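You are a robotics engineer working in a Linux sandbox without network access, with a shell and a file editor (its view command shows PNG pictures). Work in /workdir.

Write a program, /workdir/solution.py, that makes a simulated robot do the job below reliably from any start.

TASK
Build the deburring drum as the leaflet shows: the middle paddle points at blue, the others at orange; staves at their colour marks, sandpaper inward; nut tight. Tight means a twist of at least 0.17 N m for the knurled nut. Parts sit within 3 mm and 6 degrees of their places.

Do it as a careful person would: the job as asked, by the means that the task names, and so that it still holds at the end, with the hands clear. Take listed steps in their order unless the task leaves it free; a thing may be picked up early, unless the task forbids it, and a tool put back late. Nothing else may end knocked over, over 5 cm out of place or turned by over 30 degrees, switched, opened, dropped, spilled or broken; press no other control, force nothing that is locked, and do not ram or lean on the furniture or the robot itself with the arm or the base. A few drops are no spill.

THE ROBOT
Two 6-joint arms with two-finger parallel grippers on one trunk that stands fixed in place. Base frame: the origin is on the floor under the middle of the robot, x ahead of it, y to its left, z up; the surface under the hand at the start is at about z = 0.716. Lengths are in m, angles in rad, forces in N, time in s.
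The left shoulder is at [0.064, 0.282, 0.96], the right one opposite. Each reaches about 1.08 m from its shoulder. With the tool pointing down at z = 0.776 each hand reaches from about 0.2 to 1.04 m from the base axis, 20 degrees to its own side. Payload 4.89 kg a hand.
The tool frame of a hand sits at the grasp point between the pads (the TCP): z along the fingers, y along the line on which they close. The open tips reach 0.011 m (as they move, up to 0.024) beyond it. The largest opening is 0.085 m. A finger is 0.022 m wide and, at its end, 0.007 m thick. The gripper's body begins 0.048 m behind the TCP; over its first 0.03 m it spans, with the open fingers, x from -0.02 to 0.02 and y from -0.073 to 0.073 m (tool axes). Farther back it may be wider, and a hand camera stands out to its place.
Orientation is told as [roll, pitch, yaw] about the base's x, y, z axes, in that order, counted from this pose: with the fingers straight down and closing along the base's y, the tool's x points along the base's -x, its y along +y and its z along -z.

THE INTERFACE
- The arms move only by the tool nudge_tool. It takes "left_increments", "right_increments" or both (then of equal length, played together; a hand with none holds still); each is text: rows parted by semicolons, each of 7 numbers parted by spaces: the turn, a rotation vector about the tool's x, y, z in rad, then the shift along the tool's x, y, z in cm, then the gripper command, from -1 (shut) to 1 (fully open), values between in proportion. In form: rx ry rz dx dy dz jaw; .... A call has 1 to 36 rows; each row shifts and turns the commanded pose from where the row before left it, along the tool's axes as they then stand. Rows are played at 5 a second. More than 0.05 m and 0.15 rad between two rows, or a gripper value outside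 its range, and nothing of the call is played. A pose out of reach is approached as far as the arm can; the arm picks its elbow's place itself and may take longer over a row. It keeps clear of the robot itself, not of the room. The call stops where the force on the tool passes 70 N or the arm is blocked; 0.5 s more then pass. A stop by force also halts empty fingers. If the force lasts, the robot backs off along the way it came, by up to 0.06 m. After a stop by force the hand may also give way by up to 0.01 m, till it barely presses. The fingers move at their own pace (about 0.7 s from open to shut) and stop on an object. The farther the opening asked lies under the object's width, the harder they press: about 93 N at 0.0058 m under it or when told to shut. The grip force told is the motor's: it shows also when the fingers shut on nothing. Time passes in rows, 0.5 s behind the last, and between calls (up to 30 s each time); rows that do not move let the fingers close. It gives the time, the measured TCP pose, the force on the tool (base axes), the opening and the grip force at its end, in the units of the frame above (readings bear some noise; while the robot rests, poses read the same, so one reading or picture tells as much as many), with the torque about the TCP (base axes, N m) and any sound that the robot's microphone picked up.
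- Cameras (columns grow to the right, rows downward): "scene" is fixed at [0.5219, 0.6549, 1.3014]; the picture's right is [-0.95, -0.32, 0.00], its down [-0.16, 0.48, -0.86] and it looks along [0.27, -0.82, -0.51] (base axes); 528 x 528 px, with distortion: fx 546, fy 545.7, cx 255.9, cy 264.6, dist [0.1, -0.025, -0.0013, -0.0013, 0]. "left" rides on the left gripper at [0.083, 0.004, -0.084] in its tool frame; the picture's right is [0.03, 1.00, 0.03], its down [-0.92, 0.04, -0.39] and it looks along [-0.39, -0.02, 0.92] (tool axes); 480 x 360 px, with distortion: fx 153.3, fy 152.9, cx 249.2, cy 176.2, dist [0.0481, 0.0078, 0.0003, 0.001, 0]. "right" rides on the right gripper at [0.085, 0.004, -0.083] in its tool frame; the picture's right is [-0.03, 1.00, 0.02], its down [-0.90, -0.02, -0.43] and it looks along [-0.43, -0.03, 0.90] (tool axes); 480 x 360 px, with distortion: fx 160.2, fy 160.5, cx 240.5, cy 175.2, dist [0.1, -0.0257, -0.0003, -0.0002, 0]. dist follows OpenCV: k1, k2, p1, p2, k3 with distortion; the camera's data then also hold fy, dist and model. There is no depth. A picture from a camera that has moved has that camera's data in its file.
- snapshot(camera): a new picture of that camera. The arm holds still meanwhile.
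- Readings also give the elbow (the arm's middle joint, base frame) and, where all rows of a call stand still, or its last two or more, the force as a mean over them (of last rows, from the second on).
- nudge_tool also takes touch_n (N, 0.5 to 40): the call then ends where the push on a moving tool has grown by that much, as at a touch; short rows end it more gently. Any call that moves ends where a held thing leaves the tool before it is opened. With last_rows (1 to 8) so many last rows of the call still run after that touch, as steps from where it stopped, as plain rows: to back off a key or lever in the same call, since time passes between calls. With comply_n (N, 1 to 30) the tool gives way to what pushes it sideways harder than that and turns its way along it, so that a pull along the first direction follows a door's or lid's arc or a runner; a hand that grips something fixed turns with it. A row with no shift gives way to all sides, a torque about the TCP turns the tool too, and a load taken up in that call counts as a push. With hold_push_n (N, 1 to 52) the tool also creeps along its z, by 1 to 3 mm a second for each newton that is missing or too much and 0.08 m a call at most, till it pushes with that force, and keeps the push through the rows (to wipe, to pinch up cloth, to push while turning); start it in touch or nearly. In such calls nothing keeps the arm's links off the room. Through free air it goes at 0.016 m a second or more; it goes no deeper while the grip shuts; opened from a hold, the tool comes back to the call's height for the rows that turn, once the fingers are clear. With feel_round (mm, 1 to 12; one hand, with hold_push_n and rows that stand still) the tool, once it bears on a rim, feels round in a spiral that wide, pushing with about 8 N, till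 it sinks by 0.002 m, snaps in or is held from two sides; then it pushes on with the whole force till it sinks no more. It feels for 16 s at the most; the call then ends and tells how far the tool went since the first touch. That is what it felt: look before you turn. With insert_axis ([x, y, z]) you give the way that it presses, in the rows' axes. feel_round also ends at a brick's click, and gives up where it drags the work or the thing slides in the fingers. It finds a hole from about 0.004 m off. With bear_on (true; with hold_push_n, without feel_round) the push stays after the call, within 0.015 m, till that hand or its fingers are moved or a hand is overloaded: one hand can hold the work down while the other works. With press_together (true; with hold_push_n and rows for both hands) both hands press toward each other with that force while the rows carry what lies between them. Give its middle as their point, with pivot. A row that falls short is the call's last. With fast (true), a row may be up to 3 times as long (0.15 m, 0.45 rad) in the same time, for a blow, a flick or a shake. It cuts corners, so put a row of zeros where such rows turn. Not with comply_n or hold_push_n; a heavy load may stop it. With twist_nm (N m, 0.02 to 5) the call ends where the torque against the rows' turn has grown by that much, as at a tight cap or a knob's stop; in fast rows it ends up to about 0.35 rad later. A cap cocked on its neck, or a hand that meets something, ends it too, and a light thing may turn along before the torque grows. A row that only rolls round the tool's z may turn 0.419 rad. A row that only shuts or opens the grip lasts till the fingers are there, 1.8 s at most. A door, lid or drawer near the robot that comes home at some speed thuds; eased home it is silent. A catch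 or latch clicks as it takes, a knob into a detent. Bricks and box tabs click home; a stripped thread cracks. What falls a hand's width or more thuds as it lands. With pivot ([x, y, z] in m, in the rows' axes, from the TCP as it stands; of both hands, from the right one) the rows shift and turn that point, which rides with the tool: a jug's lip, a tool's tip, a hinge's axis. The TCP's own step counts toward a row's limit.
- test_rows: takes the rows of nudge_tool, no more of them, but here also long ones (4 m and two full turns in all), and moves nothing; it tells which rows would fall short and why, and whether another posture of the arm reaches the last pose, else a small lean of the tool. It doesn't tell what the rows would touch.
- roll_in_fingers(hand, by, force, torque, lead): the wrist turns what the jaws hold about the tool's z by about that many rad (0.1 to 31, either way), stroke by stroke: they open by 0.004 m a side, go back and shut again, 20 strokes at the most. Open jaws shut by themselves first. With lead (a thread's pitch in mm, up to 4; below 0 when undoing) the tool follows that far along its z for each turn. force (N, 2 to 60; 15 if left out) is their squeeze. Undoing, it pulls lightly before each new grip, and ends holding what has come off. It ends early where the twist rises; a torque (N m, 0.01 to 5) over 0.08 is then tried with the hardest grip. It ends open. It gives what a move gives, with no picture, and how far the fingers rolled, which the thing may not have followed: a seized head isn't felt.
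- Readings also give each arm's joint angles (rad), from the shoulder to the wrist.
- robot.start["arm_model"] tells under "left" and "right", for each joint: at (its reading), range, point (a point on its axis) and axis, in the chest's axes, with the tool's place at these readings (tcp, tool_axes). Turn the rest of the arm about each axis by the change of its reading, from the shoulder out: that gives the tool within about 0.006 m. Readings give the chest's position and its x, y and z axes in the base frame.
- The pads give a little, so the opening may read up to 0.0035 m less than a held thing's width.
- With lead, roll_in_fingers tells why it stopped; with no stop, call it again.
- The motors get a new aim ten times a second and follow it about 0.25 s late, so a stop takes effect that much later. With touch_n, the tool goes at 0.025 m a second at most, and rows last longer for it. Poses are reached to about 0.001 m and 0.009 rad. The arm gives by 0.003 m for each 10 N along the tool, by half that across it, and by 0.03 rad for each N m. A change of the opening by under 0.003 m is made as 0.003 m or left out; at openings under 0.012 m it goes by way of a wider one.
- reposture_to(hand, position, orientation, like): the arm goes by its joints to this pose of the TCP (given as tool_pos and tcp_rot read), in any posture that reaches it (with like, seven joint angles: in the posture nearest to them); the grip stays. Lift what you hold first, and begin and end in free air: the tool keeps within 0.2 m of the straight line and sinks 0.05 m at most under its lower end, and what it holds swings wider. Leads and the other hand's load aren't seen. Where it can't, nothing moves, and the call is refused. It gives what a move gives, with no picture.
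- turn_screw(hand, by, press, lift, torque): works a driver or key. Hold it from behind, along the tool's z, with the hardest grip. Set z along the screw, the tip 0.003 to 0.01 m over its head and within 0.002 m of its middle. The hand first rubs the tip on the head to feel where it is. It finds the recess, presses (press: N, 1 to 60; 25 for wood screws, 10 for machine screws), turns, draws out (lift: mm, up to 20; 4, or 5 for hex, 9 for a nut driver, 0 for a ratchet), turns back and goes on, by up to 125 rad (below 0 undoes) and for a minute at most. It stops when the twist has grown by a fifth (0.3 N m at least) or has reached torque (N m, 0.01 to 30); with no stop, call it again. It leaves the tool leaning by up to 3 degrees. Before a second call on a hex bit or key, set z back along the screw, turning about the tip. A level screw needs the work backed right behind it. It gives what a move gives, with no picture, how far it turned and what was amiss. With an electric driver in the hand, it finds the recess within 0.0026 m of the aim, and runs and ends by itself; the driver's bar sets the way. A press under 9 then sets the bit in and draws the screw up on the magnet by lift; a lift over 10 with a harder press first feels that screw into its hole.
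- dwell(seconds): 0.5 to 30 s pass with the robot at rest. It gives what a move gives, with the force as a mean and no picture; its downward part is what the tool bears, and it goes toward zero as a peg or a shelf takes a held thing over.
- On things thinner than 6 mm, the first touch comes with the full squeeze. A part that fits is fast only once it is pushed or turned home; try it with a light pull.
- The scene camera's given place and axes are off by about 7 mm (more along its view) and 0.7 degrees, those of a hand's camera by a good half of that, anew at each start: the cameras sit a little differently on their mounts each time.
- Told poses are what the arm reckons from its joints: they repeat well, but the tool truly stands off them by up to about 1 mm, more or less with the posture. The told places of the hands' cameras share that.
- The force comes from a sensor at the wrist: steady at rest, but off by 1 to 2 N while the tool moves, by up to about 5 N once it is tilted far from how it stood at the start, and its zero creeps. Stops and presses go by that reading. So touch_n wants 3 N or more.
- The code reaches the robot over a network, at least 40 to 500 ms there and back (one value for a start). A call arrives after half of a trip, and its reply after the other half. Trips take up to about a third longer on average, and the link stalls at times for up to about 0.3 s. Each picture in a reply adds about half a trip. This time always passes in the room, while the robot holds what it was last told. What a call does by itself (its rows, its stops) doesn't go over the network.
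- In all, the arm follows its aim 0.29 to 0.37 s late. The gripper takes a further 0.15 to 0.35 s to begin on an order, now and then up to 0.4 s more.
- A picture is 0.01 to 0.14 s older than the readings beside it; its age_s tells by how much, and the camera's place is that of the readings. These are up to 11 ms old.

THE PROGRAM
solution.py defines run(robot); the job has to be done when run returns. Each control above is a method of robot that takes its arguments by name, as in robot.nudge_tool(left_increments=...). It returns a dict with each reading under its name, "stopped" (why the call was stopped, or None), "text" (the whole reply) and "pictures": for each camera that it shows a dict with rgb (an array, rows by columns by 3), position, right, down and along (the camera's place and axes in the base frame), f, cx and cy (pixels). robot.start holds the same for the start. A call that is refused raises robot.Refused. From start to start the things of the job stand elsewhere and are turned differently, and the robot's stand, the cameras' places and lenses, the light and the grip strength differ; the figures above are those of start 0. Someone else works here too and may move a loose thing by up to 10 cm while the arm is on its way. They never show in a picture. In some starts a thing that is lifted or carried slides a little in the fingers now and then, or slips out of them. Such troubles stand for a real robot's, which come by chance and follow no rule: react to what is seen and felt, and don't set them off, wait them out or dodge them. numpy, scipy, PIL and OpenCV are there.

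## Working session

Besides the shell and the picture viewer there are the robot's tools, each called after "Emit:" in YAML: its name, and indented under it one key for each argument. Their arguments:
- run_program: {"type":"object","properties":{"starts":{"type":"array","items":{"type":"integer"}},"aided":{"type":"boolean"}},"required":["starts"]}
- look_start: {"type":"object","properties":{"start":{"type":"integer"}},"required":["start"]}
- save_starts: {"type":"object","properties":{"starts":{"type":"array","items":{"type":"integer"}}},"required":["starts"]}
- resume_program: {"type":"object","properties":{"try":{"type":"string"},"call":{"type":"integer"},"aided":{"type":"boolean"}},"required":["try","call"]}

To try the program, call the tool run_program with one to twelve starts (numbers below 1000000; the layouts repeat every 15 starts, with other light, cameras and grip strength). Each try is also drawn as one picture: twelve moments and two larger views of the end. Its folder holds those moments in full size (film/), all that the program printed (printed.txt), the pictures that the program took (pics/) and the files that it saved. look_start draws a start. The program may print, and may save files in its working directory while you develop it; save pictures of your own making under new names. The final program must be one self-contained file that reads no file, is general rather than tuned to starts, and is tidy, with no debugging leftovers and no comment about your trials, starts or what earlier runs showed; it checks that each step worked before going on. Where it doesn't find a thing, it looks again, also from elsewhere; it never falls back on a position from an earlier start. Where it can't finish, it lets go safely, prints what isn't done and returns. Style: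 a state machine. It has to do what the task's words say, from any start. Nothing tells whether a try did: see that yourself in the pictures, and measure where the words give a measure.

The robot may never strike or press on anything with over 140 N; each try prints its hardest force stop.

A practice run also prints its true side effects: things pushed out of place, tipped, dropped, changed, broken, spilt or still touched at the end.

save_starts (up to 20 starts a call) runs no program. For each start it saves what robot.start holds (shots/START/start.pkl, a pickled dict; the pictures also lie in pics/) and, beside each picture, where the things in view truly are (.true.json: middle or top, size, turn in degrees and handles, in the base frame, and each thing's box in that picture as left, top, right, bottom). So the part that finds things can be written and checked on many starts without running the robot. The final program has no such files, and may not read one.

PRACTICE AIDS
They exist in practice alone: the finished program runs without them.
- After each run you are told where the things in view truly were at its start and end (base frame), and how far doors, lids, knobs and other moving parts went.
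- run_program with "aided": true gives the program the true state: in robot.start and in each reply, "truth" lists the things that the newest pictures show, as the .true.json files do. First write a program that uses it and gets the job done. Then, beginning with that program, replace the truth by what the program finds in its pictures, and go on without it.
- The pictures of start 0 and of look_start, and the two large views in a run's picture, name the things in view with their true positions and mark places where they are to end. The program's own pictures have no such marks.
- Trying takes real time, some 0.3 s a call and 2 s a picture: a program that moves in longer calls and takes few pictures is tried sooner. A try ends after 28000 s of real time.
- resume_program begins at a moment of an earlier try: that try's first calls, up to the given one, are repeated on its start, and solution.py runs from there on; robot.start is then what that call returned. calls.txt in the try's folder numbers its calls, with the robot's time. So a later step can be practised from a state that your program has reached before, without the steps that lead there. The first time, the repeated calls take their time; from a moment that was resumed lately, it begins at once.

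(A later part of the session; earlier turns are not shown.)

```bash
cd /workdir && cat src/e_vision.py src/f_terrain.py src/h_bench.py
```

```text
# ------------------------------------------------- fitting parts to pictures

def in_sight(view, points, things):
    seen = sample(view.free, view.project(points)) > 0.9
    for thing in things:
        if seen.any():
            seen[seen] = ~thing.hides(points[seen], view.eye)
    return seen


class Outline:
    """Those edges of some things that a view should show, past all things in `scene`."""

    def __init__(self, view, things, scene):
        edges = np.vstack([thing.size * thing.kind.edges[:, :6] @ thing.pose[:3, :3].T for thing in things])
        points = np.vstack([thing.points(thing.kind.edges[:, 0]) for thing in things])
        sign = np.concatenate([thing.kind.edges[:, 6, 0] for thing in things])
        self.lead, self.view = things[0], view
        pixels = view.project(points)
        normal = unit(view.project(points + 1e-4 * edges[:, 1]) - pixels) @ [[0, 1], [-1, 0]]
        widths = dot(view.project(points[:, None] + edges[:, 4:6]) - pixels[:, None], normal[:, None])
        facing = dot(edges[:, 2:4], unit(view.eye - points)[:, None])
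        drawn = dot(edges[:, 2], edges[:, 3]) > 0.5
        crease = (facing > 0).all(1) & ~drawn & (sign == 0)
        keep = np.where(drawn | (sign != 0), facing[:, 0] > 0.2, (facing > 0).any(1))
        keep &= ~crease | (abs(widths).min(1) > 3)
        keep[keep] = in_sight(view, points[keep], things + [other for other in scene if other not in things])
        self.points, self.pixels, self.normal = points[keep], pixels[keep], normal[keep]
        self.local = carry(inverse(self.lead.pose), self.points) / self.lead.size
        self.sign, self.crease = (sign * np.sign(widths[:, 0]))[keep], crease[keep]

    def contrast(self, pixels, how=cv2.INTER_LINEAR):
        """How strongly the picture steps across each edge at these pixels, and which way."""
        slopes = [sample(image, pixels, how) for image in self.view.slopes]
        x, y = self.normal.T[..., None]
        across, along = slopes[0] * x + slopes[1] * y, slopes[0] * y - slopes[1] * x
        rising = np.sign(across.sum(-1))
        return np.maximum(length(across) - 0.5 * length(along), 0) * (rising * self.sign >= 0), rising

    def scores(self, offsets):
        """How well the outline fits when the things are shifted by each of the offsets."""
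        strength, _ = self.contrast(self.view.project(self.points + offsets[:, None]))
        return (np.sqrt(np.minimum(strength / 60, 1)) - 0.3) @ np.where(self.crease, 0.3, 1)

    def match(self, reach):
        """Finds each edge in the picture within `reach` pixels of where it is expected."""
        steps = np.linspace(-reach - 0.5, reach + 0.5, int(8 * reach) + 5)
        strength, rising = self.contrast(self.pixels + steps[:, None, None] * self.normal, cv2.INTER_CUBIC)
        before, here, after = strength[:-2], strength[1:-1], strength[2:]
        peaks = here * ((here >= before) & (here > after))
        best = (peaks / (1 + (steps[1:-1, None] / reach) ** 2)).argmax(0), np.arange(len(self.points))
        between = (after - before)[best] / np.maximum((4 * here - 2 * after - 2 * before)[best], 1e-6)
        self.miss = steps[1:-1][best[0]] + np.clip(between, -0.5, 0.5) * (steps[1] - steps[0])
        self.found = self.pixels + self.miss[:, None] * self.normal
        self.clarity, self.rising = ramp(peaks[best], 3, 16), rising[1:-1][best]
        return self

    def equations(self, spread):
        """Misses in pixels, their weights, and how a shift of each point would change them."""
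        self.points = self.lead.points(self.local)
        pixels = self.view.project(self.points)
        miss = dot(self.found - pixels, self.normal) - self.view.camera.bloom * self.rising
        slope = dot(self.view.project(self.points[:, None] + 1e-5 * np.eye(3)) - pixels[:, None],
                    self.normal[:, None]) / 1e-5
        return miss, 4 * self.clarity * np.where(self.crease, 0.5, 1) / (1 + (miss / spread) ** 2), slope

    def leverage(self, slope, frame):
        """How the misses change with shifts along and turns about the axes of a frame."""
        return np.c_[slope @ frame[:3, :3], np.cross(self.points - frame[:3, 3], slope) @ frame[:3, :3]]


def support(outlines):
    """The share of the expected edges that the pictures show; it is low where few were expected."""
    there = np.concatenate([((o.clarity > 0.25) & (abs(o.miss) < 1.0))[~o.crease] for o in outlines])
    return there.sum() / (len(there) + 4)


class Estimate:
    """Least squares over named groups of unknowns, each with a spread that it is expected within."""

    def __init__(self, spreads):
        ends = np.cumsum([len(spread) for spread in spreads.values()])
        self.columns = {name: np.arange(end - len(spreads[name]), end) for name, end in zip(spreads, ends)}
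        self.prior = 1 / np.maximum(np.concatenate(list(spreads.values())), 1e-6) ** 2
        self.values = np.zeros(len(self.prior))

    def __getitem__(self, name):
        return self.values[self.columns[name]]

    def motion(self, name):
        return shift(*self[name][:3]) @ turn(*self[name][3:6])

    def improve(self, equations):
        matrix, pull = np.diag(self.prior), -self.prior * self.values
        for miss, weight, terms in equations:
            columns = np.concatenate([self.columns[name] for name in terms])
            slopes = np.column_stack(list(terms.values()))
            matrix[np.ix_(columns, columns)] += slopes.T * weight @ slopes
            pull[columns] += slopes.T @ (weight * miss)
        self.values += np.linalg.solve(matrix, pull)


def sweep(views, group, scene, radius, yaws=(0.0,)):
    """Slides and turns a thing, with what it holds, over the bench to where its edges fit best."""
    thing, start, best = group[0], group[0].local, -np.inf
    steps = np.linspace(-radius, radius, 2 * int(radius / (1.2 * MM)) + 1)
    offsets = vector(*grid(steps, steps))
    for yaw in yaws:
        thing.local = spun(start, yaw)
        scores = sum(Outline(view, group, scene).scores(offsets) for view in views)
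        if scores.max() > best:
            best, where = scores.max(), shift(*offsets[scores.argmax()]) @ thing.local
    thing.local = where
    return best


ON_THE_BENCH = (5 * MM, 5 * MM, 0.3 * MM, 0, 0, 10 * DEG)


def refine(views, group, scene, spread=ON_THE_BENCH, frame=None, reaches=(2, 1.5, 1, 1)):
    """Fits a thing, with what it holds, to the edges in the views and returns their support.

    `spread` says how far it may be off along and about the axes of `frame`.
    """
    thing, start = group[0], group[0].local
    frame = shift(*thing.position) if frame is None else frame
    estimate = Estimate({"move": spread, "bloom": [0.3]})
    for reach in reaches:
        outlines, equations = [Outline(view, group, scene).match(reach) for view in views], []
        for outline in outlines:
            miss, weight, slope = outline.equations(0.7 * reach)
            equations.append((miss - estimate["bloom"] * outline.rising, weight,
                              {"move": outline.leverage(slope, frame), "bloom": outline.rising}))
        estimate.improve(equations)
        thing.local = frame @ estimate.motion("move") @ inverse(frame) @ start
    return support(outlines)


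def outline_of_base(view, base):
    """Matches the base in one view by itself, while the camera, the size and the height are in doubt."""
    plates = [Thing(PLATE, base.pose, base.size * factor) for factor in np.linspace(0.88, 1.12, 11)]
    plate = max(plates, key=lambda plate: sweep([view], [plate], [], 0.018))
    trial = Thing(BASE, plate.pose, plate.size)
    sweep([view], [trial], [], 0.0012, np.arange(-30, 30, 4) * DEG)
    share = refine([view], [trial], [], (5 * MM, 5 * MM, 10 * MM, 0.4 * DEG, 0.4 * DEG, 10 * DEG))
    outline = Outline(view, [trial], []).match(1)
    return share * (len(outline.points) > 120), outline


class Calibration:
    """Fits the cameras' errors, the bench's height, the parts' size and their places together."""

    def __init__(self, views, things):
        self.views, self.things = views, things
        self.places = {thing: thing.pose for thing in things if thing.holder is None}
        self.cameras, self.size = {view.camera: view.camera.bloom for view in views}, things[0].size
        self.estimate = Estimate({
            "height": [0.03], "size": [0.08],
            **{camera: [3 * MM] * 3 + [0.35 * DEG] * 3 + [0.3] for camera in self.cameras},
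            **{view: [0.3 * MM] * 3 + [0.03 * DEG] * 3 for view in views},
            **{thing: [0.02, 0.02, 0.3] for thing in self.places}})
        for name, error in [(c, c.error) for c in self.cameras] + [(view, view.sag) for view in views]:
            self.estimate.values[self.estimate.columns[name][:6]] = np.r_[error[:3, 3], rotvec(error)]

    def improve(self, outlines, spread):
        estimate, equations = self.estimate, []
        for outline in outlines:
            view, thing = outline.view, outline.lead
            miss, weight, slope = outline.equations(spread)
            by_view, by_thing = -outline.leverage(slope, view.pose), outline.leverage(slope, shift(*thing.position))
            equations.append((miss, weight, {
                "height": slope[:, 2], "size": dot(slope, outline.points - thing.position) / thing.size,
                view.camera: np.c_[by_view, outline.rising], view: by_view, thing: by_thing[:, [0, 1, 5]]}))
        estimate.improve(equations)
        for camera, bloom in self.cameras.items():
            camera.error, camera.bloom = estimate.motion(camera), bloom + estimate[camera][6]
        for view in self.views:
            view.sag = estimate.motion(view)
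        for thing in self.things:
            thing.size = self.size + estimate["size"][0]
        for thing, place in self.places.items():
            thing.put(shift(*estimate[thing][:2], *estimate["height"]) @ spun(place, estimate[thing][2]))


class TopView:
    """The colours of several views, laid over each other as seen from above."""

    CELL = 0.003

    def __init__(self, views, bench_height):
        self.views, self.ground = views, map_points(self.CELL) + bench_height * UP
        self.layer = functools.cache(self._layer)

    def _layer(self, colour, height):
        points, total, weights = self.ground[::4, ::4] + height * UP + (1.5 * self.CELL, 1.5 * self.CELL, 0), 0, 1e-3
        size = self.ground.shape[1::-1]
        for view in self.views:
            way = view.eye - points
            pixels = cv2.resize(view.project(points).astype(np.float32), size)
            weight = cv2.resize((way[..., 2] ** 2 / length(way) ** 5).astype(np.float32), size)
            weight *= cv2.remap(view.free, pixels, None, cv2.INTER_LINEAR)
            total = total + weight * cv2.remap(view.colours[colour], pixels, None, cv2.INTER_LINEAR)
            weights = weights + weight
        return total / weights

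    def sightings(self, zones, size, yaws, most):
        """The likeliest poses for a thing with these zones, each with a score up to 1."""
        best, best_yaw = np.zeros((2,) + self.ground.shape[:2])
        for yaw in yaws:
            score = 1
            for colour, points in zones:
                cells = np.round(carry(turn(z=yaw), size * points)[:, :2] / self.CELL).astype(int)
                reach = abs(cells).max()
                kernel = np.zeros((2 * reach + 1,) * 2, np.float32)
                np.add.at(kernel, tuple((cells + reach).T), 1 / len(cells))
                score = score * cv2.filter2D(self.layer(colour, round(size * points[0, 2], 3)), -1, kernel)
            best_yaw[score > best], best = yaw, np.maximum(score, best)
        found = []
        while len(found) < most and best.max() > 0.05:
            cell = np.unravel_index(best.argmax(), best.shape)
            found.append((best[cell], shift(*self.ground[cell]) @ turn(z=best_yaw[cell])))
            best[length(self.ground - self.ground[cell]) < length(zones[0][1][:, :2]).max() + 0.012] = 0
        return found


# ----------------------------------------------------- what is in the way

MAP_CORNER = np.array([0.15, -0.96])
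MAP_SIZE = np.array([1.2, 1.92])
CELL = 0.002


def map_points(cell):
    """The middles of the cells of a map of the work area, at height 0."""
    x, y = (MAP_CORNER[k] + (np.arange(round(MAP_SIZE[k] / cell)) + 0.5) * cell for k in (0, 1))
    return vector(x[:, None], y)


def map_value(image, points):
    cells = ((points[..., :2] - MAP_CORNER) / MAP_SIZE * image.shape).astype(int)
    cells = np.clip(cells, 0, np.array(image.shape) - 1)
    return image[cells[..., 0], cells[..., 1]]


def disk(cells):
    return cv2.getStructuringElement(cv2.MORPH_ELLIPSE, (2 * cells + 1,) * 2)


class Clutter:
    """An upper bound on the height of everything that is not a part of the drum.

    Space is free where some picture shows the bench top, or a known part, behind it.
    """

    CELL = 0.006
    LEVELS = np.array([250, 220, 190, 160, 135, 110, 90, 70, 55, 40, 30, 20, 10, 0]) * MM

    def __init__(self, bench_height):
        self.ground = map_points(self.CELL) + bench_height * UP
        self.heights = np.full(self.ground.shape[:2], self.LEVELS[0], np.float32)
        self.bench = np.zeros(self.heights.shape, np.uint8)

    def carve(self, view, bodies):
        depth = 9 * np.float32(view.colours["bench"] > 0.5)
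        depth = cv2.erode(depth, disk(1))
        known = np.zeros_like(depth)
        for corners in bodies:
            view.paint(known, corners, length(corners - view.eye).max() + 0.015)
        depth = np.maximum(depth, cv2.dilate(known, disk(5))) * view.free
        for level in self.LEVELS[::-1]:
            doubtful = self.heights > level + MM
            points = self.ground[doubtful] + level * UP
            clear = length(points - view.eye) < sample(depth, view.project(points), cv2.INTER_NEAREST)
            self.heights[doubtful] = np.where(clear, level, self.heights[doubtful])
        self.bench = cv2.morphologyEx(np.uint8(self.heights == 0), cv2.MORPH_OPEN, disk(2))

    def relief(self):
        """Heights above the bench top.

        There is nothing between the robot and the bench, and the only tall things are leaflets that lean back.
        """
        rows = np.arange(len(self.bench))[:, None]
        last_free = np.maximum.accumulate(rows * self.bench, 0)
        heights = np.minimum(self.heights, 0.09 + 1.35 * self.CELL * (rows - last_free))
        return np.float32(np.where((last_free == 0) & (last_free[-1] > 0), 0, heights))


class Terrain:
    """Height maps of the bench.

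    `parts` and `clutter` hold what stands on it; `easy` and `roomy` hold both, with a narrow and a wide margin.
    """

    def __init__(self, bench_height, clutter, bodies, floor):
        size = tuple(np.round(MAP_SIZE / CELL).astype(int)[::-1])
        others = cv2.resize(clutter.relief(), size, interpolation=cv2.INTER_NEAREST)
        parts = np.zeros_like(others)
        for corners in sorted(bodies, key=lambda corners: corners[:, 2].max()):
            cells = ((corners[:, :2] - MAP_CORNER) / CELL - 0.5)[:, ::-1]
            outline = cv2.convexHull(np.round(16 * cells).astype(np.int32))
            cv2.fillConvexPoly(parts, outline, float(corners[:, 2].max() - bench_height), shift=4)
        self.height, self.relief = bench_height, np.maximum(parts, others)
        self.parts = bench_height + cv2.dilate(parts, disk(1)) + 0.0005
        self.clutter = bench_height + others
        self.easy = bench_height + cv2.dilate(self.relief + np.float32(0.01) * (parts > 0.14), disk(3))
        self.roomy = bench_height + np.maximum(cv2.dilate(self.relief, disk(8)) + 0.016, floor)


def lift_needed(heights, points):
    """How far each set of points has to rise to be above a height map."""
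    return (map_value(heights, points) - points[..., 2]).max(-1)


# ------------------------------------------------------- what is on the bench

FITS = 0.55


def clearest(views, thing, scene, most=3):
    """The views that show a thing best: near, from above and unhidden."""
    top = thing.points(thing.kind.corners[thing.kind.corners[:, 2] > 0])
    usable = [view for view in views if length(view.eye - thing.position) < 0.55
              and unit(view.eye - thing.position)[2] > 0.5 and in_sight(view, top, scene).mean() > 0.6]
    return sorted(usable, key=lambda view: length(view.eye - thing.position) ** 2 / (view.eye - thing.position)[2])[:most]


def tint(view, points, scene):
    """How much redder than blue a view shows the points, or None if it shows too few of them."""
    seen = in_sight(view, points, scene)
    if seen.mean() < 0.5:
        return None
    return np.median(np.log(sample(view.rgb, view.project(points[seen])) + 8) @ (1, 0, -1))


class Bench:
    """What is known of the bench: its height, the parts on it and what else is in the way."""

    def __init__(self):
        self.height, self.size = TOLD_HEIGHT, 1.0
        self.stock, self.missing = [], []
        self.clutter = Clutter(self.height)

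    @property
    def things(self):
        """The things whose places are known."""
        return [thing for thing in self.stock if thing not in self.missing and thing.holder not in self.missing]

    def expect_parts(self):
        """Lists the loose parts and the full rack as things to be looked for."""
        kinds = (RACK, DISC, PULLEY, PADDLE, PADDLE, PADDLE, BEARING, NUT)
        self.missing = [Thing(kind, np.eye(4), self.size) for kind in kinds]
        self.stock += self.missing + [Thing(STAVE, slot, self.size, holder=self.missing[0]) for slot in RACK_SLOTS]

    def all(self, kind):
        return [thing for thing in self.things if thing.kind is kind]

    def group(self, thing):
        """A thing and all that it holds."""
        return [thing] + [other for other in self.things if other.holder is thing]

    def bodies(self, without=()):
        return [body for thing in self.things if thing not in without for body in thing.bodies()]

    def terrain(self, without=(), floor=0.04):
        return Terrain(self.height, self.clutter, self.bodies(without), floor)

    def carve(self, views):
        self.clutter = Clutter(self.height)
        for view in views:
            self.clutter.carve(view, self.bodies())

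    def spot_base(self, views):
        """The base roughly where the views show it, before the cameras are calibrated."""
        for _, where in TopView(views, self.height).sightings(BASE.zones, self.size, [0], 5):
            base = Thing(BASE, where, self.size)
            for view in clearest(views, base, [], 2):
                share, outline = outline_of_base(view, base)
                if share > 0.7:
                    return Thing(BASE, shift(*outline.lead.position[:2], self.height), self.size)
        return None

    def calibrate_on_base(self, base, views):
        """The first calibration, from the base alone."""
        outlines = [outline for share, outline in (outline_of_base(view, base) for view in views) if share > 0.7]
        if any(sum(outline.view.camera is view.camera for outline in outlines) < 4 for view in views):
            raise Trouble("too few pictures show the base where it was")
        base.put(shift(*base.position) @ turn(z=yaw_of(outlines[0].lead.pose)))
        for outline in outlines:
            turned = yaw_of(outline.lead.pose) - yaw_of(base.pose)
            outline.local, outline.lead = carry(turn(z=turned - wrap(turned, 60 * DEG)), outline.local), base
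        calibration = Calibration([outline.view for outline in outlines], [base])
        for spread in (20, 5, 2, 1, 1):
            calibration.improve(outlines, spread)
        self.calibrate(calibration.views)
        self.turn_to_orange(base, calibration.views)

    def calibrate(self, views):
        calibration = Calibration(views, self.things)
        for reach in (1.5, 1, 1):
            calibration.improve([Outline(view, self.group(thing), self.things).match(reach)
                                 for thing in calibration.places
                                 for view in clearest(views, thing, [], len(views))], 0.7 * reach)
        self.height, self.size = self.things[0].position[2], self.things[0].size

    def fit(self, thing, views, radius=0.0, spread=ON_THE_BENCH):
        """Fits a loose thing, with what it holds, to the views and returns their support."""
        group, height = self.group(thing), thing.position[2]
        if radius:
            sweep(views, group, self.things, radius, thing.kind.trial_yaws)
        share = refine(views, group, self.things, spread)
        thing.put(shift(z=height - thing.position[2]) @ thing.pose)
        return share

    def search(self, thing, top_view):
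        """Looks for a missing thing wherever nothing else is known to be, and tells whether it is found."""
        kind, last, fits = thing.kind, thing.pose, []
        others = [other for other in self.things if other is not thing and other.holder is not thing]
        yaws = np.arange(0, 360 / kind.folds, 8) * DEG if kind.folds < 6 else [yaw_of(last)]
        self.missing.remove(thing)
        for score, where in top_view.sightings(kind.zones, self.size, yaws, 14):
            thing.put(where)
            if score > 0.25 and all(length(o.position - thing.position) > 0.7 * o.kind.radius for o in others):
                views = clearest(top_view.views, thing, others)
                share = self.fit(thing, views, 0.004 + 0.08 * kind.radius) if views else 0
                fits += [(score * share, thing.pose)] if share > FITS else []
        thing.put(max(fits, key=lambda fit: fit[0], default=(0, last))[1])
        if not fits:
            self.missing.append(thing)
        return bool(fits)

    def turn_to_orange(self, base, views):
        """Turns the model of the base so that its x axis points at an orange mark."""
        votes = 0
        for view, (k, mark) in itertools.product(views, enumerate(around(MARK_AREA, 6))):
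            votes += (-1) ** k * (tint(view, base.points(mark), self.things) or 0)
        if votes < 0:
            base.put(spun(base.pose, 60 * DEG))

    def read_stave(self, stave, views):
        """Sets a stave's colour and turns its model's y toward the sandpaper. Returns how sure that is."""
        warmth = sureness = 0
        for view, face in itertools.product(views, (1, -1)):
            strips = [stave.points(strip * (1, face, 1)) for strip in STAVE_STRIPS]
            end, middle = (tint(view, strip, self.things) for strip in strips)
            way = view.eye - strips[1].mean(0)
            fineness = face * (way @ stave.pose[:3, 1]) / length(way) ** 2
            if end is not None and middle is not None and fineness > 0.9 and abs(end) > 0.3:
                warmth += fineness * end
                sureness += fineness * face * np.clip((0.65 - middle / end) / 0.25, -1, 1)
        stave.colour = "orange" if warmth > 0 else "blue"
        if sureness < 0:
            stave.local = stave.local @ turn(z=np.pi)
        return abs(sureness)
```

```bash
cd /workdir && cat src/i_plan.py dev/rec.py dev/ed.py dev/sumrun.py dev/tries.py dev/fits.py
```

```text
# ---------------------------------------------------------------- planning

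@dataclasses.dataclass(eq=False)
class Seat:
    """A place for a part: a pose on a holder at its middle size, or on the bench if there is no holder.

    `depth` is how far above the seat the part first meets what guides it in.
    """
    kind: Kind
    local: np.ndarray
    holder: Thing = None
    depth: float = 0.0
    colour: str = None
    name: str = ""
    part: Thing = None

    @property
    def pose(self):
        return self.local if self.holder is None else self.holder.seat(self.local)


SLOT_DEPTH = (PLATE_TOP - SLOT_FLOOR) * MM


def leaflet(base):
    """The steps of the leaflet in their order, each as the seats that it fills."""
    def on_spindle(kind, height, name, yaw=0):
        return [Seat(kind, shift(z=height * MM) @ turn(z=yaw * DEG), base, (SPINDLE_TOP - height) * MM, name=name)]

    def in_slots(colour, first):
        slot = shift(SLOT_RADIUS * MM, 0, SLOT_FLOOR * MM) @ turn(z=90 * DEG)
        return [Seat(STAVE, turn(z=yaw * DEG) @ slot, base, SLOT_DEPTH, colour, colour + " stave")
                for yaw in range(first, 360, 120)]

    return [on_spindle(PADDLE, 20, "lower paddle"), on_spindle(PADDLE, 41, "middle paddle", yaw=60),
            on_spindle(PADDLE, 62, "upper paddle"), in_slots("orange", 0), in_slots("blue", 60),
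            on_spindle(DISC, 85.2, "end disc"), on_spindle(BEARING, 112.7, "bearing"),
            on_spindle(PULLEY, 122, "pulley"), on_spindle(NUT, 138, "nut")]


@dataclasses.dataclass(eq=False)
class Grasp:
    """The hand's pose in the frame of a part, the part's width there, and what speaks against it."""
    tool: np.ndarray
    width: float
    cost: float


def pinch(yaw, lean, low, width, offset=None):
    """A grasp round a part's z axis, with the pads' lowest corner at height `low`.

    That corner lies on the axis, unless `offset` tells where the middle of the fingertips does.
    """
    hand = leaning(0, lean * DEG)
    middle, corner = carry(hand, vector([0, -np.sign(lean) * HALF_PAD], 0, fingertip(width)))
    along = offset if offset is not None else (middle - corner)[0] * min(abs(lean) / 35, 1)
    tool = turn(z=yaw * DEG) @ shift(along - middle[0], 0, low - corner[2]) @ hand
    return Grasp(tool, width, (lean / (60 if lean > 0 else 35)) ** 2)


@functools.lru_cache(maxsize=None)
def grasps(kind, size):
    """The ways to take a part of this kind that is standing."""
    mm = size * MM
    if kind is STAVE:
        return [pinch(yaw, side * lean, 70.5 * mm, 6 * mm, offset * MM) for yaw in (0, 180) for side in (1, -1)
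                for lean, offset in ((20, 2), (25, 3), (30, 0), (38, -3), (46, -7))]
    if kind is PADDLE:
        return [pinch(yaw, lean, (8.5 if abs(lean) > 30 else 12.5) * mm, 25.4 * mm)
                for yaw in (0, 60) for lean in (0, 20, -20, 35, -35, -42, 45, 52, 58, 64)]
    yaws, low, width = {BASE: ((30,), 108 * mm, 12 * mm), DISC: ((30,), 15.5 * mm, 29.4 * mm),
                        BEARING: ((0,), 1.8 * MM, 31.8 * mm), PULLEY: ((0, 20, 40), 2 * MM, 51 * mm),
                        NUT: ((0,), 4 * MM, 29.6 * mm)}[kind]
    return [pinch(yaw, lean, low, width) for yaw in yaws for lean in (0, 15, -15, 30, -30, 45, -40)]


def reach_cost(arm, tools):
    """What speaks against the arm's posture at each of the tool poses."""
    posture = arm.linkage.posture(tools)
    slack = arm.linkage.slack(posture)
    cost = (2 * np.exp(-abs(slack) / 0.012) + 0.2 * posture[..., 4] ** 2
            + ramp(abs(posture[..., 5]), arm.linkage.most_roll - 0.3, arm.linkage.most_roll))
    return np.where(slack > 0, cost, np.inf)


def pose_costs(arm, terrain, tools, gap, rise):
    """What speaks against each of the tool poses, from which the hand has to rise straight."""
    cost = np.maximum(reach_cost(arm, tools), reach_cost(arm, shift(z=rise) @ tools))
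    near = np.isfinite(cost)
    if near.any():
        points = arm.hull(tools[near], arm.skin(gap))
        parts, clutter, easy = (lift_needed(heights, points)
                                for heights in (terrain.parts, terrain.clutter, terrain.easy))
        risk = 1.0 * (easy > 0) + (clutter > 0) * (2 + 200 * clutter)
        cost[near] += np.where((parts > 0) | (clutter > 0.04), np.inf, risk)
    return cost


@dataclasses.dataclass(eq=False)
class Move:
    """One part taken to one seat; `taken` and `left` are the part's symmetries at the two ends."""
    cost: float
    arm: Arm = None
    thing: Thing = None
    seat: Seat = None
    grasp: Grasp = None
    taken: np.ndarray = None
    left: np.ndarray = None


def cheapest(moves):
    return min(moves, key=lambda move: move.cost, default=Move(np.inf))


GAP_TO_TAKE, GAP_TO_LEAVE = 0.014, 0.008
OUT_OF_REACH, RELAY = 50, 2.5


class Planner:
    """Chooses the arm, the grasp and the seat for the next part."""

    def __init__(self, bench, arms):
        self.bench, self.arms = bench, arms
        self.area = cv2.convexHull(np.float32(np.vstack(bench.bodies())[:, :2]))

    def ends(self, thing, where, terrain, gap, rise):
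        """Costs of holding a thing at a pose, by arm, grasp and symmetry."""
        ways = grasps(thing.kind, thing.size)
        tools = where @ thing.kind.symmetries @ np.array([grasp.tool for grasp in ways])[:, None]
        return np.array([pose_costs(arm, terrain, tools, ways[0].width + gap, rise) for arm in self.arms])

    def takes(self, thing):
        terrain = self.bench.terrain(self.bench.group(thing))
        costs = self.ends(thing, thing.pose, terrain, GAP_TO_TAKE, 0.05)
        return costs + np.array([grasp.cost for grasp in grasps(thing.kind, thing.size)])[:, None]

    def leaves(self, thing, seat, terrain):
        rise = 0.1 if thing.kind is STAVE else seat.depth + 0.025
        costs = self.ends(thing, seat.pose, terrain, GAP_TO_LEAVE, rise)
        if thing.kind is NUT and seat.holder:
            costs[:, 1:] = np.inf
        return costs

    def joined(self, thing, seat, takes, leaves):
        total = takes.min(2) + leaves.min(2)
        best = np.unravel_index(total.argmin(), total.shape)
        taken, left = thing.kind.symmetries[[takes[best].argmin(), leaves[best].argmin()]]
        return Move(total[best], self.arms[best[0]], thing, seat, grasps(thing.kind, thing.size)[best[1]], taken, left)

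    def matched(self, takes, seats):
        """The direct moves that together fill the seats best; `takes` holds the loose things' costs."""
        terrain, example = self.bench.terrain(takes if len(takes) == 1 else ()), next(iter(takes))
        leaves = [self.leaves(example, seat, terrain) for seat in seats]
        moves = [[self.joined(thing, seat, takes[thing], costs) if thing.colour == seat.colour else Move(np.inf)
                  for seat, costs in zip(seats, leaves)] for thing in takes]
        pairs = linear_sum_assignment([[min(move.cost, OUT_OF_REACH) for move in row] for row in moves])
        return [moves[row][column] for row, column in zip(*pairs)]

    def free_spots(self, thing, terrain, margin):
        """Places among the parts where the bench has room for a thing, and how much room is left."""
        free = (terrain.relief == 0) & (cv2.resize(self.bench.clutter.bench, terrain.relief.shape[::-1]) > 0)
        room = CELL * cv2.distanceTransform(np.uint8(free), cv2.DIST_L2, 5) - thing.size * thing.kind.radius
        spots = map_points(0.015).reshape(-1, 3) + self.bench.height * UP
        spots = spots[map_value(room, spots) > margin]
        spots = spots[[cv2.pointPolygonTest(self.area, tuple(spot[:2]), True) > 0.015 for spot in spots]]
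        return spots, map_value(room, spots)

    def relay(self, thing, takes, seat):
        """The move to a place on the bench from which a new grasp gets the thing to its seat."""
        terrain = self.bench.terrain([thing])
        spots, room = self.free_spots(thing, terrain, 0.01)
        far = np.max([length((spots - arm.linkage.root)[:, :2]) for arm in self.arms], 0)
        order = np.argsort(np.maximum(far, 0.84) - np.minimum(room, 0.05) + 0.05 * length(spots - thing.position))
        leaves, moves = self.leaves(thing, seat, terrain), []
        for spot, share in itertools.product(spots[order[:18:3]], (0, 0.25)):
            stop = Seat(thing.kind, shift(*spot) @ turn(z=share * 2 * np.pi / thing.kind.folds))
            there = self.ends(thing, stop.pose, terrain, GAP_TO_TAKE, 0.05)
            moves.append(self.joined(thing, stop, takes, there))
            onward = self.joined(thing, seat, there, leaves)
            moves[-1].cost += RELAY + onward.cost + onward.grasp.cost
        return cheapest(moves)

    def next_move(self, seats):
        """The best move toward filling these seats, which belong to one step."""
        takes = {thing: self.takes(thing) for thing in self.bench.all(seats[0].kind)
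                 if thing.holder is not seats[0].holder and thing.colour == seats[0].colour}
        move = cheapest(self.matched(takes, seats))
        if move.cost > RELAY + 1.5 and seats[0].kind is not STAVE:
            thing = min(takes, key=lambda thing: takes[thing].min())
            move = cheapest([move, self.relay(thing, takes[thing], seats[0])])
        return move

    def base_move(self, base, seats):
        """The move that draws the base to where the staves and the nut can be put on, if that is worth it."""
        takes = {stave: self.takes(stave) for stave in self.bench.all(STAVE) if stave.holder is not base}
        slots = [seat for seat in seats if seat.kind is STAVE]
        home, terrain = base.pose, self.bench.terrain(self.bench.group(base))

        def outlook(spot):
            base.put(pose(home[:3, :3], spot))
            nut = self.leaves(Thing(NUT, home, base.size), leaflet(base)[-1][0], terrain).min()
            costs = [nut] + [move.cost for move in (self.matched(takes, slots) if takes and slots else ())]
            base.put(home)
            return np.minimum(costs, OUT_OF_REACH).sum()

        now, lifts, moves = outlook(base.position), self.takes(base), []
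        spots, room = self.free_spots(base, terrain, 0.008)
        near = np.argsort(length(spots - base.position))[:160]
        for index in near[::len(near) // 50 + 1] if now > 1.3 * len(slots) + 2 else ():
            site = Seat(BASE, pose(home[:3, :3], spots[index]))
            same_turn = lifts + self.leaves(base, site, terrain)
            moves.append(self.joined(base, site, same_turn / 2, same_turn / 2))
            moves[-1].cost += (RELAY + outlook(spots[index]) + 25 * length(spots[index] - base.position)
                               + ramp(room[index], 0.02, 0.008))
        return cheapest([move for move in moves if move.cost < now])


# ---- development wrapper
import pickle as _pickle, time as _time, zlib as _zlib
np.set_printoptions(precision=3, suppress=True, linewidth=200)
class Recorder:
    def __init__(self, robot):
        self._r = robot; self.start = robot.start; self.Refused = robot.Refused; self.n = 0; self.last = robot.start; self.truth = robot.start.get('truth')
        self._f = open('log.pkl', 'wb'); self._dump('start', {}, robot.start)
    def _dump(self, name, kw, o):
        o = {k: v for k, v in o.items() if k != 'text' and (k != 'truth' or name in ('start', 'snapshot'))}
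        _pickle.dump((name, kw, o), self._f); self._f.flush()
    def __getattr__(self, name):
        def call(**kw):
            o = getattr(self._r, name)(**kw); self.n += 1; self._dump(name, kw, o)
            if name == 'snapshot': self.truth = o.get('truth')
            else: self.last = o
            odd = {k: v for k, v in o.items() if k == 'heard' or 'out of reach' in k or (k == 'stopped' and v and 'as was asked' not in v)}
            if odd: dbg('ODD', odd)
            return o
        return call
REC = None
def dbg(*a):
    with open('dbg.txt', 'a') as f: print('[%d %.0f]' % (REC.n, REC.last.get('time', 0)), *a, file=f)
def record(robot):
    global REC
    REC = Recorder(robot); return REC
_NAMES = {'drum base': BASE, 'drum paddle': PADDLE, 'drum end disc': DISC, 'ball bearing': BEARING, 'drive pulley': PULLEY, 'knurled nut': NUT, 'sanding stave': STAVE, 'stave rack': RACK}
def _fmt(a): return '[' + ' '.join('%.1f' % x for x in a) + ']'
def _vs_truth(t):
    c = t.points(np.array([[.008 * (t.kind is PADDLE), 0, t.kind.corners[:, 2].max() / 2]]))[0]
    T = [x for x in REC.truth or [] if _NAMES.get(x['name']) is t.kind]
    if not T: return ''
    x = min(T, key=lambda x: length(x['centre'] - c)); yaw = (x['yaw'] + (180 if t.kind in (STAVE, RACK) else 90)) * DEG
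    dy = wrap(yaw_of(t.pose) - yaw, 2 * np.pi / t.kind.folds)
    if t.kind is PADDLE: c = t.points(np.array([[0, 0, .0105]]))[0] + .008 * t.size * vector(np.cos(yaw), np.sin(yaw))
    return 'ERR ' + _fmt([*((c - x['centre']) / MM), dy / DEG * (t.kind.folds < 9)]) + (' tilt %s' % x['tilt'] if x['tilt'] else '')
_fits = None
def dbg_fit(job, tag, view, group, share, before):
    global _fits
    t = group[0]; d = inverse(before) @ t.pose
    dbg(' ', tag, t, '%.2f' % share, _fmt([*((t.position - before[:3, 3]) / MM), *(rotvec(d) / DEG)]), _vs_truth(t))
    _fits = _fits or open('fits.pkl', 'wb')
    pack = lambda L: [(x.kind.name, x.pose, x.size) for x in L]
    _pickle.dump(dict(n=REC.n, tag=tag, share=share, before=before, group=pack(group), scene=pack([x for x in job.bench.things if x not in group and length(x.position - t.position) > .004]), cam=(view.camera.error, view.camera.bloom)), _fits); _fits.flush()
def dbg_look(job, arm):
    if REC.truth is not None:
        arm.look(); dbg('   ', [(x['name'][-4:], x['yaw'], x['foot_top_z'][0]) for x in REC.truth if x['name'] in ('drum base', 'knurled nut', 'drive pulley')])
def dbg_state(job, state):
    if state.name == 'APPROACH':
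        m = job.move; z = m.grasp.tool[:3, 2]
        dbg('MOVE', m.thing, '->', m.seat.name, m.arm.side, 'lean', round(np.sign(m.grasp.tool[2, 0]) * np.arccos(np.clip(-z[2], -1, 1)) / DEG), 'cost %.1f' % m.cost, 'cpu %.0f' % _time.process_time())
    elif state.name not in ('GRASP', 'CARRY', 'INSERT', 'CHECK', 'CHOOSE'): dbg(state.name)
def sub(p,*pairs):
    p='/workdir/src/'+p+'.py';s=open(p).read()
    for a,b in zip(pairs[::2],pairs[1::2]):
        if isinstance(a,tuple):
            i=s.index(a[0]);j=s.index(a[1],i) if a[1] else len(s);s=s[:i]+b+s[j:]
        else:
            assert a in s,(p,a); s=s.replace(a,b)
    open(p,'w').write(s)
import sys,glob,re
for d in sorted(sum([glob.glob('/workdir/runs/%03d_*'%int(a)) for a in sys.argv[1:]],[])):
    L=open(d+'/dbg.txt').read().split('\n');line=d.split('/')[-1].replace('start','')+':';odd=[];n=0
    for l in L+['[0 0] MOVE x -> x x lean 0 cost']:
        if 'MOVE' in l:
            m=re.search(r'MOVE (.*) -> (.*) (\w+) lean (\S+)',l);k=m[1].split()[-1][:2];line+=('x%d'%n if n!=1 and line[-1]!=':' else '')+(' %s%s%s'%(k if m[2] else k.upper(),m[3][0].upper(),m[4]) if k!='x' else '');n=0
        n+=' try ' in l
        if 'TROUBLE' in l or 'heard' in l or 'missing' in l or 'NOTE' in l: odd.append(l.replace('; the commanded pose is now the measured one','').replace('arm did not get there: stopped in ','')[:170])
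        m=re.search(r'carried .*ERR \[(.*)\]( tilt (\d+))?',l)
        if m and (max(abs(float(x)) for x in m[1].split())>2.6 or int(m[3] or 0)>2): odd.append(l[:120])
    print(line,'|',open(d+'/printed.txt').read().strip().split('\n')[-1][:40]);[print('     ',o) for o in odd[:9]]
exec(open('/workdir/dev/fits.py').read())
import re
for a in sys.argv[1:]:
    a,n0,n1=a.split(':');d=R(a);L=readlog(d);p0=None;print('--',a)
    for l in open(d+'/dbg.txt'):
        n=int(l[1:l.index(' ')])
        if 'MOVE' in l: side='left' if ' left ' in l else 'right'
        if int(n0)<=n<=int(n1):
            if ' try ' in l:
                p=np.array(L[n][2][side+'_tool_pos']);p0=p if '[0 0]' in l else p0;print('    ',((p-p0)[:2]*1e3).round(1),re.search('high (\S+)',l)[1],end=';')
            else: print(l.strip().replace('-0.0','0').replace('0.0 ','0 ')[:120])
    print()
exec(open('/workdir/dev/base.py').read())
KINDS={k.name:k for k in list(globals().values()) if isinstance(k,Kind)}
def readfits(d):
    f=open(d+'/fits.pkl','rb');F=[];V={v.n:v for v in logviews(d)}
    while True:
        try:x=pickle.load(f)
        except Exception:break
        x['view']=v=V[max(n for n in V if n<=x['n'])];v.camera.error,v.camera.bloom=x['cam'];v.free=v._beside_fingers(v.gap)
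        for k in('group','scene'):x[k]=[Thing(KINDS[n],p,s) for n,p,s in x[k]]
        F.append(x)
    return F
def fitpic(x,px=320):
    v=x['view'];P=v.project(np.vstack([b for t in x['group'] for b in t.bodies()]));P=np.clip(P,0,[480,360]);half=max(np.ptp(P,axis=0).max()*.6,25)
    c=(P.min(0)+P.max(0))/2;return label(overlay(v,[x['group']],x['scene'],half,px,pix=c),'%d %s %s %.2f'%(x['n'],x['tag'],x['group'][0],x['share']))
def R(a): return sorted(glob.glob('/workdir/runs/*_start%s'%a if '_' not in a else '/workdir/runs/*%s'%a.replace('_','_start')))[-1]
if __name__=='__main__' and sys.argv[0].endswith('fits.py'):
    ims=[]
    for a in sys.argv[1].split(','):
        ims+=[fitpic(x) for x in readfits(R(a)) if eval(sys.argv[2],dict(x,kind=x['group'][0].kind.name))]
    montage(ims[:24],6)
```

```bash
cd /workdir && export OMP_NUM_THREADS=1 OPENBLAS_NUM_THREADS=1 && cat dev/base.py && ls runs | tail -20 && python dev/sumrun.py 18
```

```text
import glob,pickle,json,sys,time,os
for f in sorted(glob.glob('/workdir/src/*.py')): exec(compile(open(f).read(),f,'exec'))
np.set_printoptions(precision=3,suppress=True,linewidth=170)
def TT(r,side): return pose(Rotation.from_euler('xyz',r[side+'_tcp_rot']).as_matrix(),r[side+'_tool_pos'])@FINGERS_DOWN
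def start_truth(s):
    T={}
    for f in glob.glob(f'/workdir/shots/{s}/pics/*.true.json'):
        for x in json.load(open(f))['things']: T[(x['name'],tuple(x['centre']))]=x
    return list(T.values())
def start_views(s):
    st=pickle.load(open(f'/workdir/shots/{s}/start.pkl','rb'))
    return [View(st['pictures'][d],Camera(st['pictures'][d],TT(st,d)),.085) for d in SIDES]
def montage(ims,cols,f='/workdir/v/a.png',sc=1):
    ims=[np.clip(i if i.ndim==3 else np.dstack([i]*3),0,255).astype(np.uint8) for i in ims]
    h=max(i.shape[0] for i in ims);w=max(i.shape[1] for i in ims);W=np.zeros((h*((len(ims)+cols-1)//cols),w*cols,3),np.uint8)
    for k,i in enumerate(ims): W[k//cols*h:k//cols*h+i.shape[0],k%cols*w:k%cols*w+i.shape[1]]=i
    cv2.imwrite(f,cv2.resize(W,None,fx=sc,fy=sc,interpolation=cv2.INTER_AREA)[...,::-1])
def classpic(v):
    C={'bench':(0,110,0),'cream':(255,255,200),'dark':(90,90,90),'red':(255,0,0),'orange':(255,150,0),'blue':(0,0,255)}
    return sum(v.colours[k][...,None]*np.array(c) for k,c in C.items())*v.free[...,None]
def rundir(n): return sorted(glob.glob('/workdir/runs/%03d_*'%n))[0] if isinstance(n,int) else n
def readlog(n):
    f=open(rundir(n)+'/log.pkl','rb');L=[]
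    while True:
        try:L.append(pickle.load(f))
        except Exception:return L
def logviews(n):
    L=readlog(n);st=last=L[0][2];cams={d:Camera(st['pictures'][d],TT(st,d)) for d in SIDES};V=[]
    for k,(name,kw,o) in enumerate(L):
        if 'left_tool_pos' in o:last=o
        for d in SIDES:
            if d in (o.get('pictures') or {}):
                v=View(o['pictures'][d],cams[d],last[d+'_grip_width']);v.truth=o.get('truth');v.side=d;v.gap=last[d+'_grip_width'];v.n=k;v.raw=o['pictures'][d]['rgb'];V.append(v)
    return V
def label(im,t):
    im=np.ascontiguousarray(np.clip(im,0,255).astype(np.uint8));cv2.putText(im,str(t),(3,14),0,.5,(255,0,255),1,cv2.LINE_AA);return im
SURVEYS=sorted(glob.glob('/workdir/runs/01[56]_*'))
NAMES={'drum base':BASE,'drum paddle':PADDLE,'drum end disc':DISC,'ball bearing':BEARING,'drive pulley':PULLEY,'knurled nut':NUT,'sanding stave':STAVE,'stave rack':RACK}
def true_things(T,s=None):
    out=[]
    if s is None:
        b=[t for t in T if t['name']=='drum base'][0];s=(b['size'][0]/.122+b['size'][2]/.1543)/2
    for t in T:
        k=NAMES.get(t['name'])
        if k:
            yaw=(t['yaw']+(180 if k in(STAVE,RACK) else 90))*DEG
            p=shift(*t['centre'][:2],t['foot_top_z'][0])@turn(z=yaw)@shift(x=-.008*s*(k is PADDLE))
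            out.append(Thing(k,p,s));out[-1].tilt=t['tilt']
    return out
def all_truth(V): return list({(t['name'],tuple(np.round(t['centre'],2))):t for v in V for t in v.truth}.values())
def overlay(v,groups,scene=(),half=60,px=480,centre=None,reach=1.5,pix=None):
    c=v.project(centre if centre is not None else np.vstack(groups[0][0].bodies()[:1]).mean(0));k=px/2/half;c=c if pix is None else pix
    M=np.array([[k,0,px/2-k*c[0]],[0,k,px/2-k*c[1]]]);im=cv2.warpAffine(np.asarray(getattr(v,'raw',v.rgb)).astype(np.uint8),M,(px,px),flags=cv2.INTER_CUBIC)
    for g in groups:
        o=Outline(v,g,list(scene)).match(reach)
        for p,m,cl in zip(o.pixels,o.miss,o.clarity):
            q=M@np.r_[p,1];cv2.circle(im,(int(q[0]*16),int(q[1]*16)),20,(0,255,0) if cl>.25 and abs(m)<1 else (255,0,255),-1,cv2.LINE_AA,4)
    return im
def err(t,TR):
    u=min([x for x in TR if x.kind is t.kind],key=lambda x:length(x.position-t.position))
    return np.r_[(t.position-u.position)*1e3,wrap(yaw_of(t.pose)-yaw_of(u.pose),2*np.pi/t.kind.folds)/DEG].round(1)
def calibrated(d):
    V=logviews(d);TR=true_things(all_truth(V));b=[t for t in TR if t.kind is BASE][0];f=d+'/cal.pkl'
    if not os.path.exists(f):
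        base=Thing(BASE,b.pose,b.size);O=[outline_of_base(v,base) for v in V[2:]];O=[o for s,o in O if s>.55]
        for o in O:o.lead=base
        c=Calibration([o.view for o in O],[base])
        for sp in (20,5,2,1,1):c.improve(O,sp)
        for r in (1.5,1,1):c.improve([Outline(o.view,[base],[]).match(r) for o in O],.7*r)
        pickle.dump((base.pose,base.size,[(v.camera.error,v.camera.bloom,v.sag) for v in V]),open(f,'wb'))
    p,s,E=pickle.load(open(f,'rb'))
    for v,e in zip(V,E):v.camera.error,v.camera.bloom,v.sag=e
    return V,TR,Thing(BASE,p,s)
def full(d):
    V=logviews(d);T,s,E=pickle.load(open(d+'/full.pkl','rb'));B=Bench();K={k.name:k for k in NAMES.values()}
    for v,e in zip(V,E):v.camera.error,v.camera.bloom,v.sag=e
    for n,p,h in T:B.things.append(Thing(K[n],p,s,holder=B.all(RACK)[0] if h else None))
    B.size,B.height=s,B.things[0].position[2];return V,B
def relief_pic(T):
    r=T.relief[150:560,230:730][::-1,::-1];return cv2.applyColorMap(np.uint8(np.sqrt(np.clip(r/.25,0,1))*255),cv2.COLORMAP_TURBO)[...,::-1]
016_start27
016_start28
016_start29
016_start30
016_start31
016_start34
017_start20
017_start22
018_start21
018_start22
018_start23
018_start24
018_start25
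018_start26
018_start27
018_start28
018_start30
018_start31
018_start32
018_start33
018_21: paR52x4 paR35x7 paR35 stR30x2 stL30 stR38x4 stL30x4 stR30x31 | Not done: blue stave, blue stave, end di
      [260 643] TROUBLE the blue stave does not go in
018_22: paR52 paR35x2 paR35 stR30 stL30 stR38x2 stR30 stL25x7 stR30 diR0 beR0x2 puR0 nuR0 | Not done: nut, tightening.
      [289 779] TROUBLE the right row 5 (right hand): the torque grew by the amount asked
      [290 780] TROUBLE the right arm did not get there: it fell short
018_23: paL45 paL35x2 paL35x7 BAL15 stL30x31 | Not done: orange stave, orange stave, or
      [126 341]   carried orange stave ERR [0.2 0.2 5.8 -0.3] tilt 1 0.006
      [188 478] TROUBLE the orange stave does not go in
      [190 487] TROUBLE the left arm did not get there: it fell short
018_24: paR35 paR35 paL45x0 paR35 BAR0 stR46 stR25x7 stR38 stR46x31 | Not done: blue stave, blue stave, blue s
      [74 202] TROUBLE the fingers did not close on the paddle
      [79 213] missing ['paddle']
      [244 591] TROUBLE the blue stave does not go in
018_25: paL35 paL35 paR35 BAL-15 stL38x31 | Not done: orange stave, orange stave, or
      [115 302]   carried orange stave ERR [0.3 0.3 4.6 0.2] 0.0056
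      [178 431] TROUBLE the orange stave does not go in
018_26: paL45x5 paL35 paL35x31 | Not done: upper paddle, orange stave, or
      [151 338] TROUBLE the paddle does not go in
018_27: paL45x0 paL45 paL35 paL35 stL38 stL46 stL-38 stL38 stL46 stL-30 diL15 beL0 puL0 NUR0 nuL0 | Not done: nut, tightening.
      [34 95] TROUBLE the paddle is not where it was
      [39 106] missing ['paddle']
      [236 577]   carried pulley ERR [0.2 -0.1 -0.2 3.0] 0.0488
      [283 694] TROUBLE the left row 10 (left hand): the torque grew by the amount asked
018_28: paR35x7 paR35x8 paR35 stR38x5 stL38x31 | Not done: orange stave, orange stave, bl
      [207 473] TROUBLE the orange stave does not go in
018_30: paL35 paR35 paR35 stL38 stL46 stL46x3 stR38 stL38 stR30x13 diR15 beL30 puR45 nuR0 | Not done: nut, tightening.
      [300 808] TROUBLE the right row 5 (right hand): the torque grew by the amount asked
      [302 817] TROUBLE the right arm did not get there: it fell short
018_31: paL52 paL35 paL35 BAR30 stL38 stL38x3 stL38x6 stL38x3 stL38x31 | Not done: blue stave, blue stave, end di
      [28 65] TROUBLE too few pictures show the base where it was
      [225 576]   carried blue stave ERR [-0.8 -0.3 4.3 -0.0] 0.0059
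      [287 706] TROUBLE the blue stave does not go in
018_32: paR52x4 paR35 paL35x6 stL30 stL38 stR38 stL38 stL38 stL25x6 diR0 beR0 puR0 nuR0 | Not done: nut, tightening.
      [295 771] TROUBLE the right row 5 (right hand): the torque grew by the amount asked
      [297 780] TROUBLE the right arm did not get there: it fell short
018_33: paR52x4 paR35 paR35x4 stR30x4 stR38 stR38 stL38x31 | Not done: blue stave, blue stave, blue s
      [164 425]   carried blue stave ERR [0.5 0.1 3.9 0.2] 0.006
      [226 562] TROUBLE the blue stave does not go in
```

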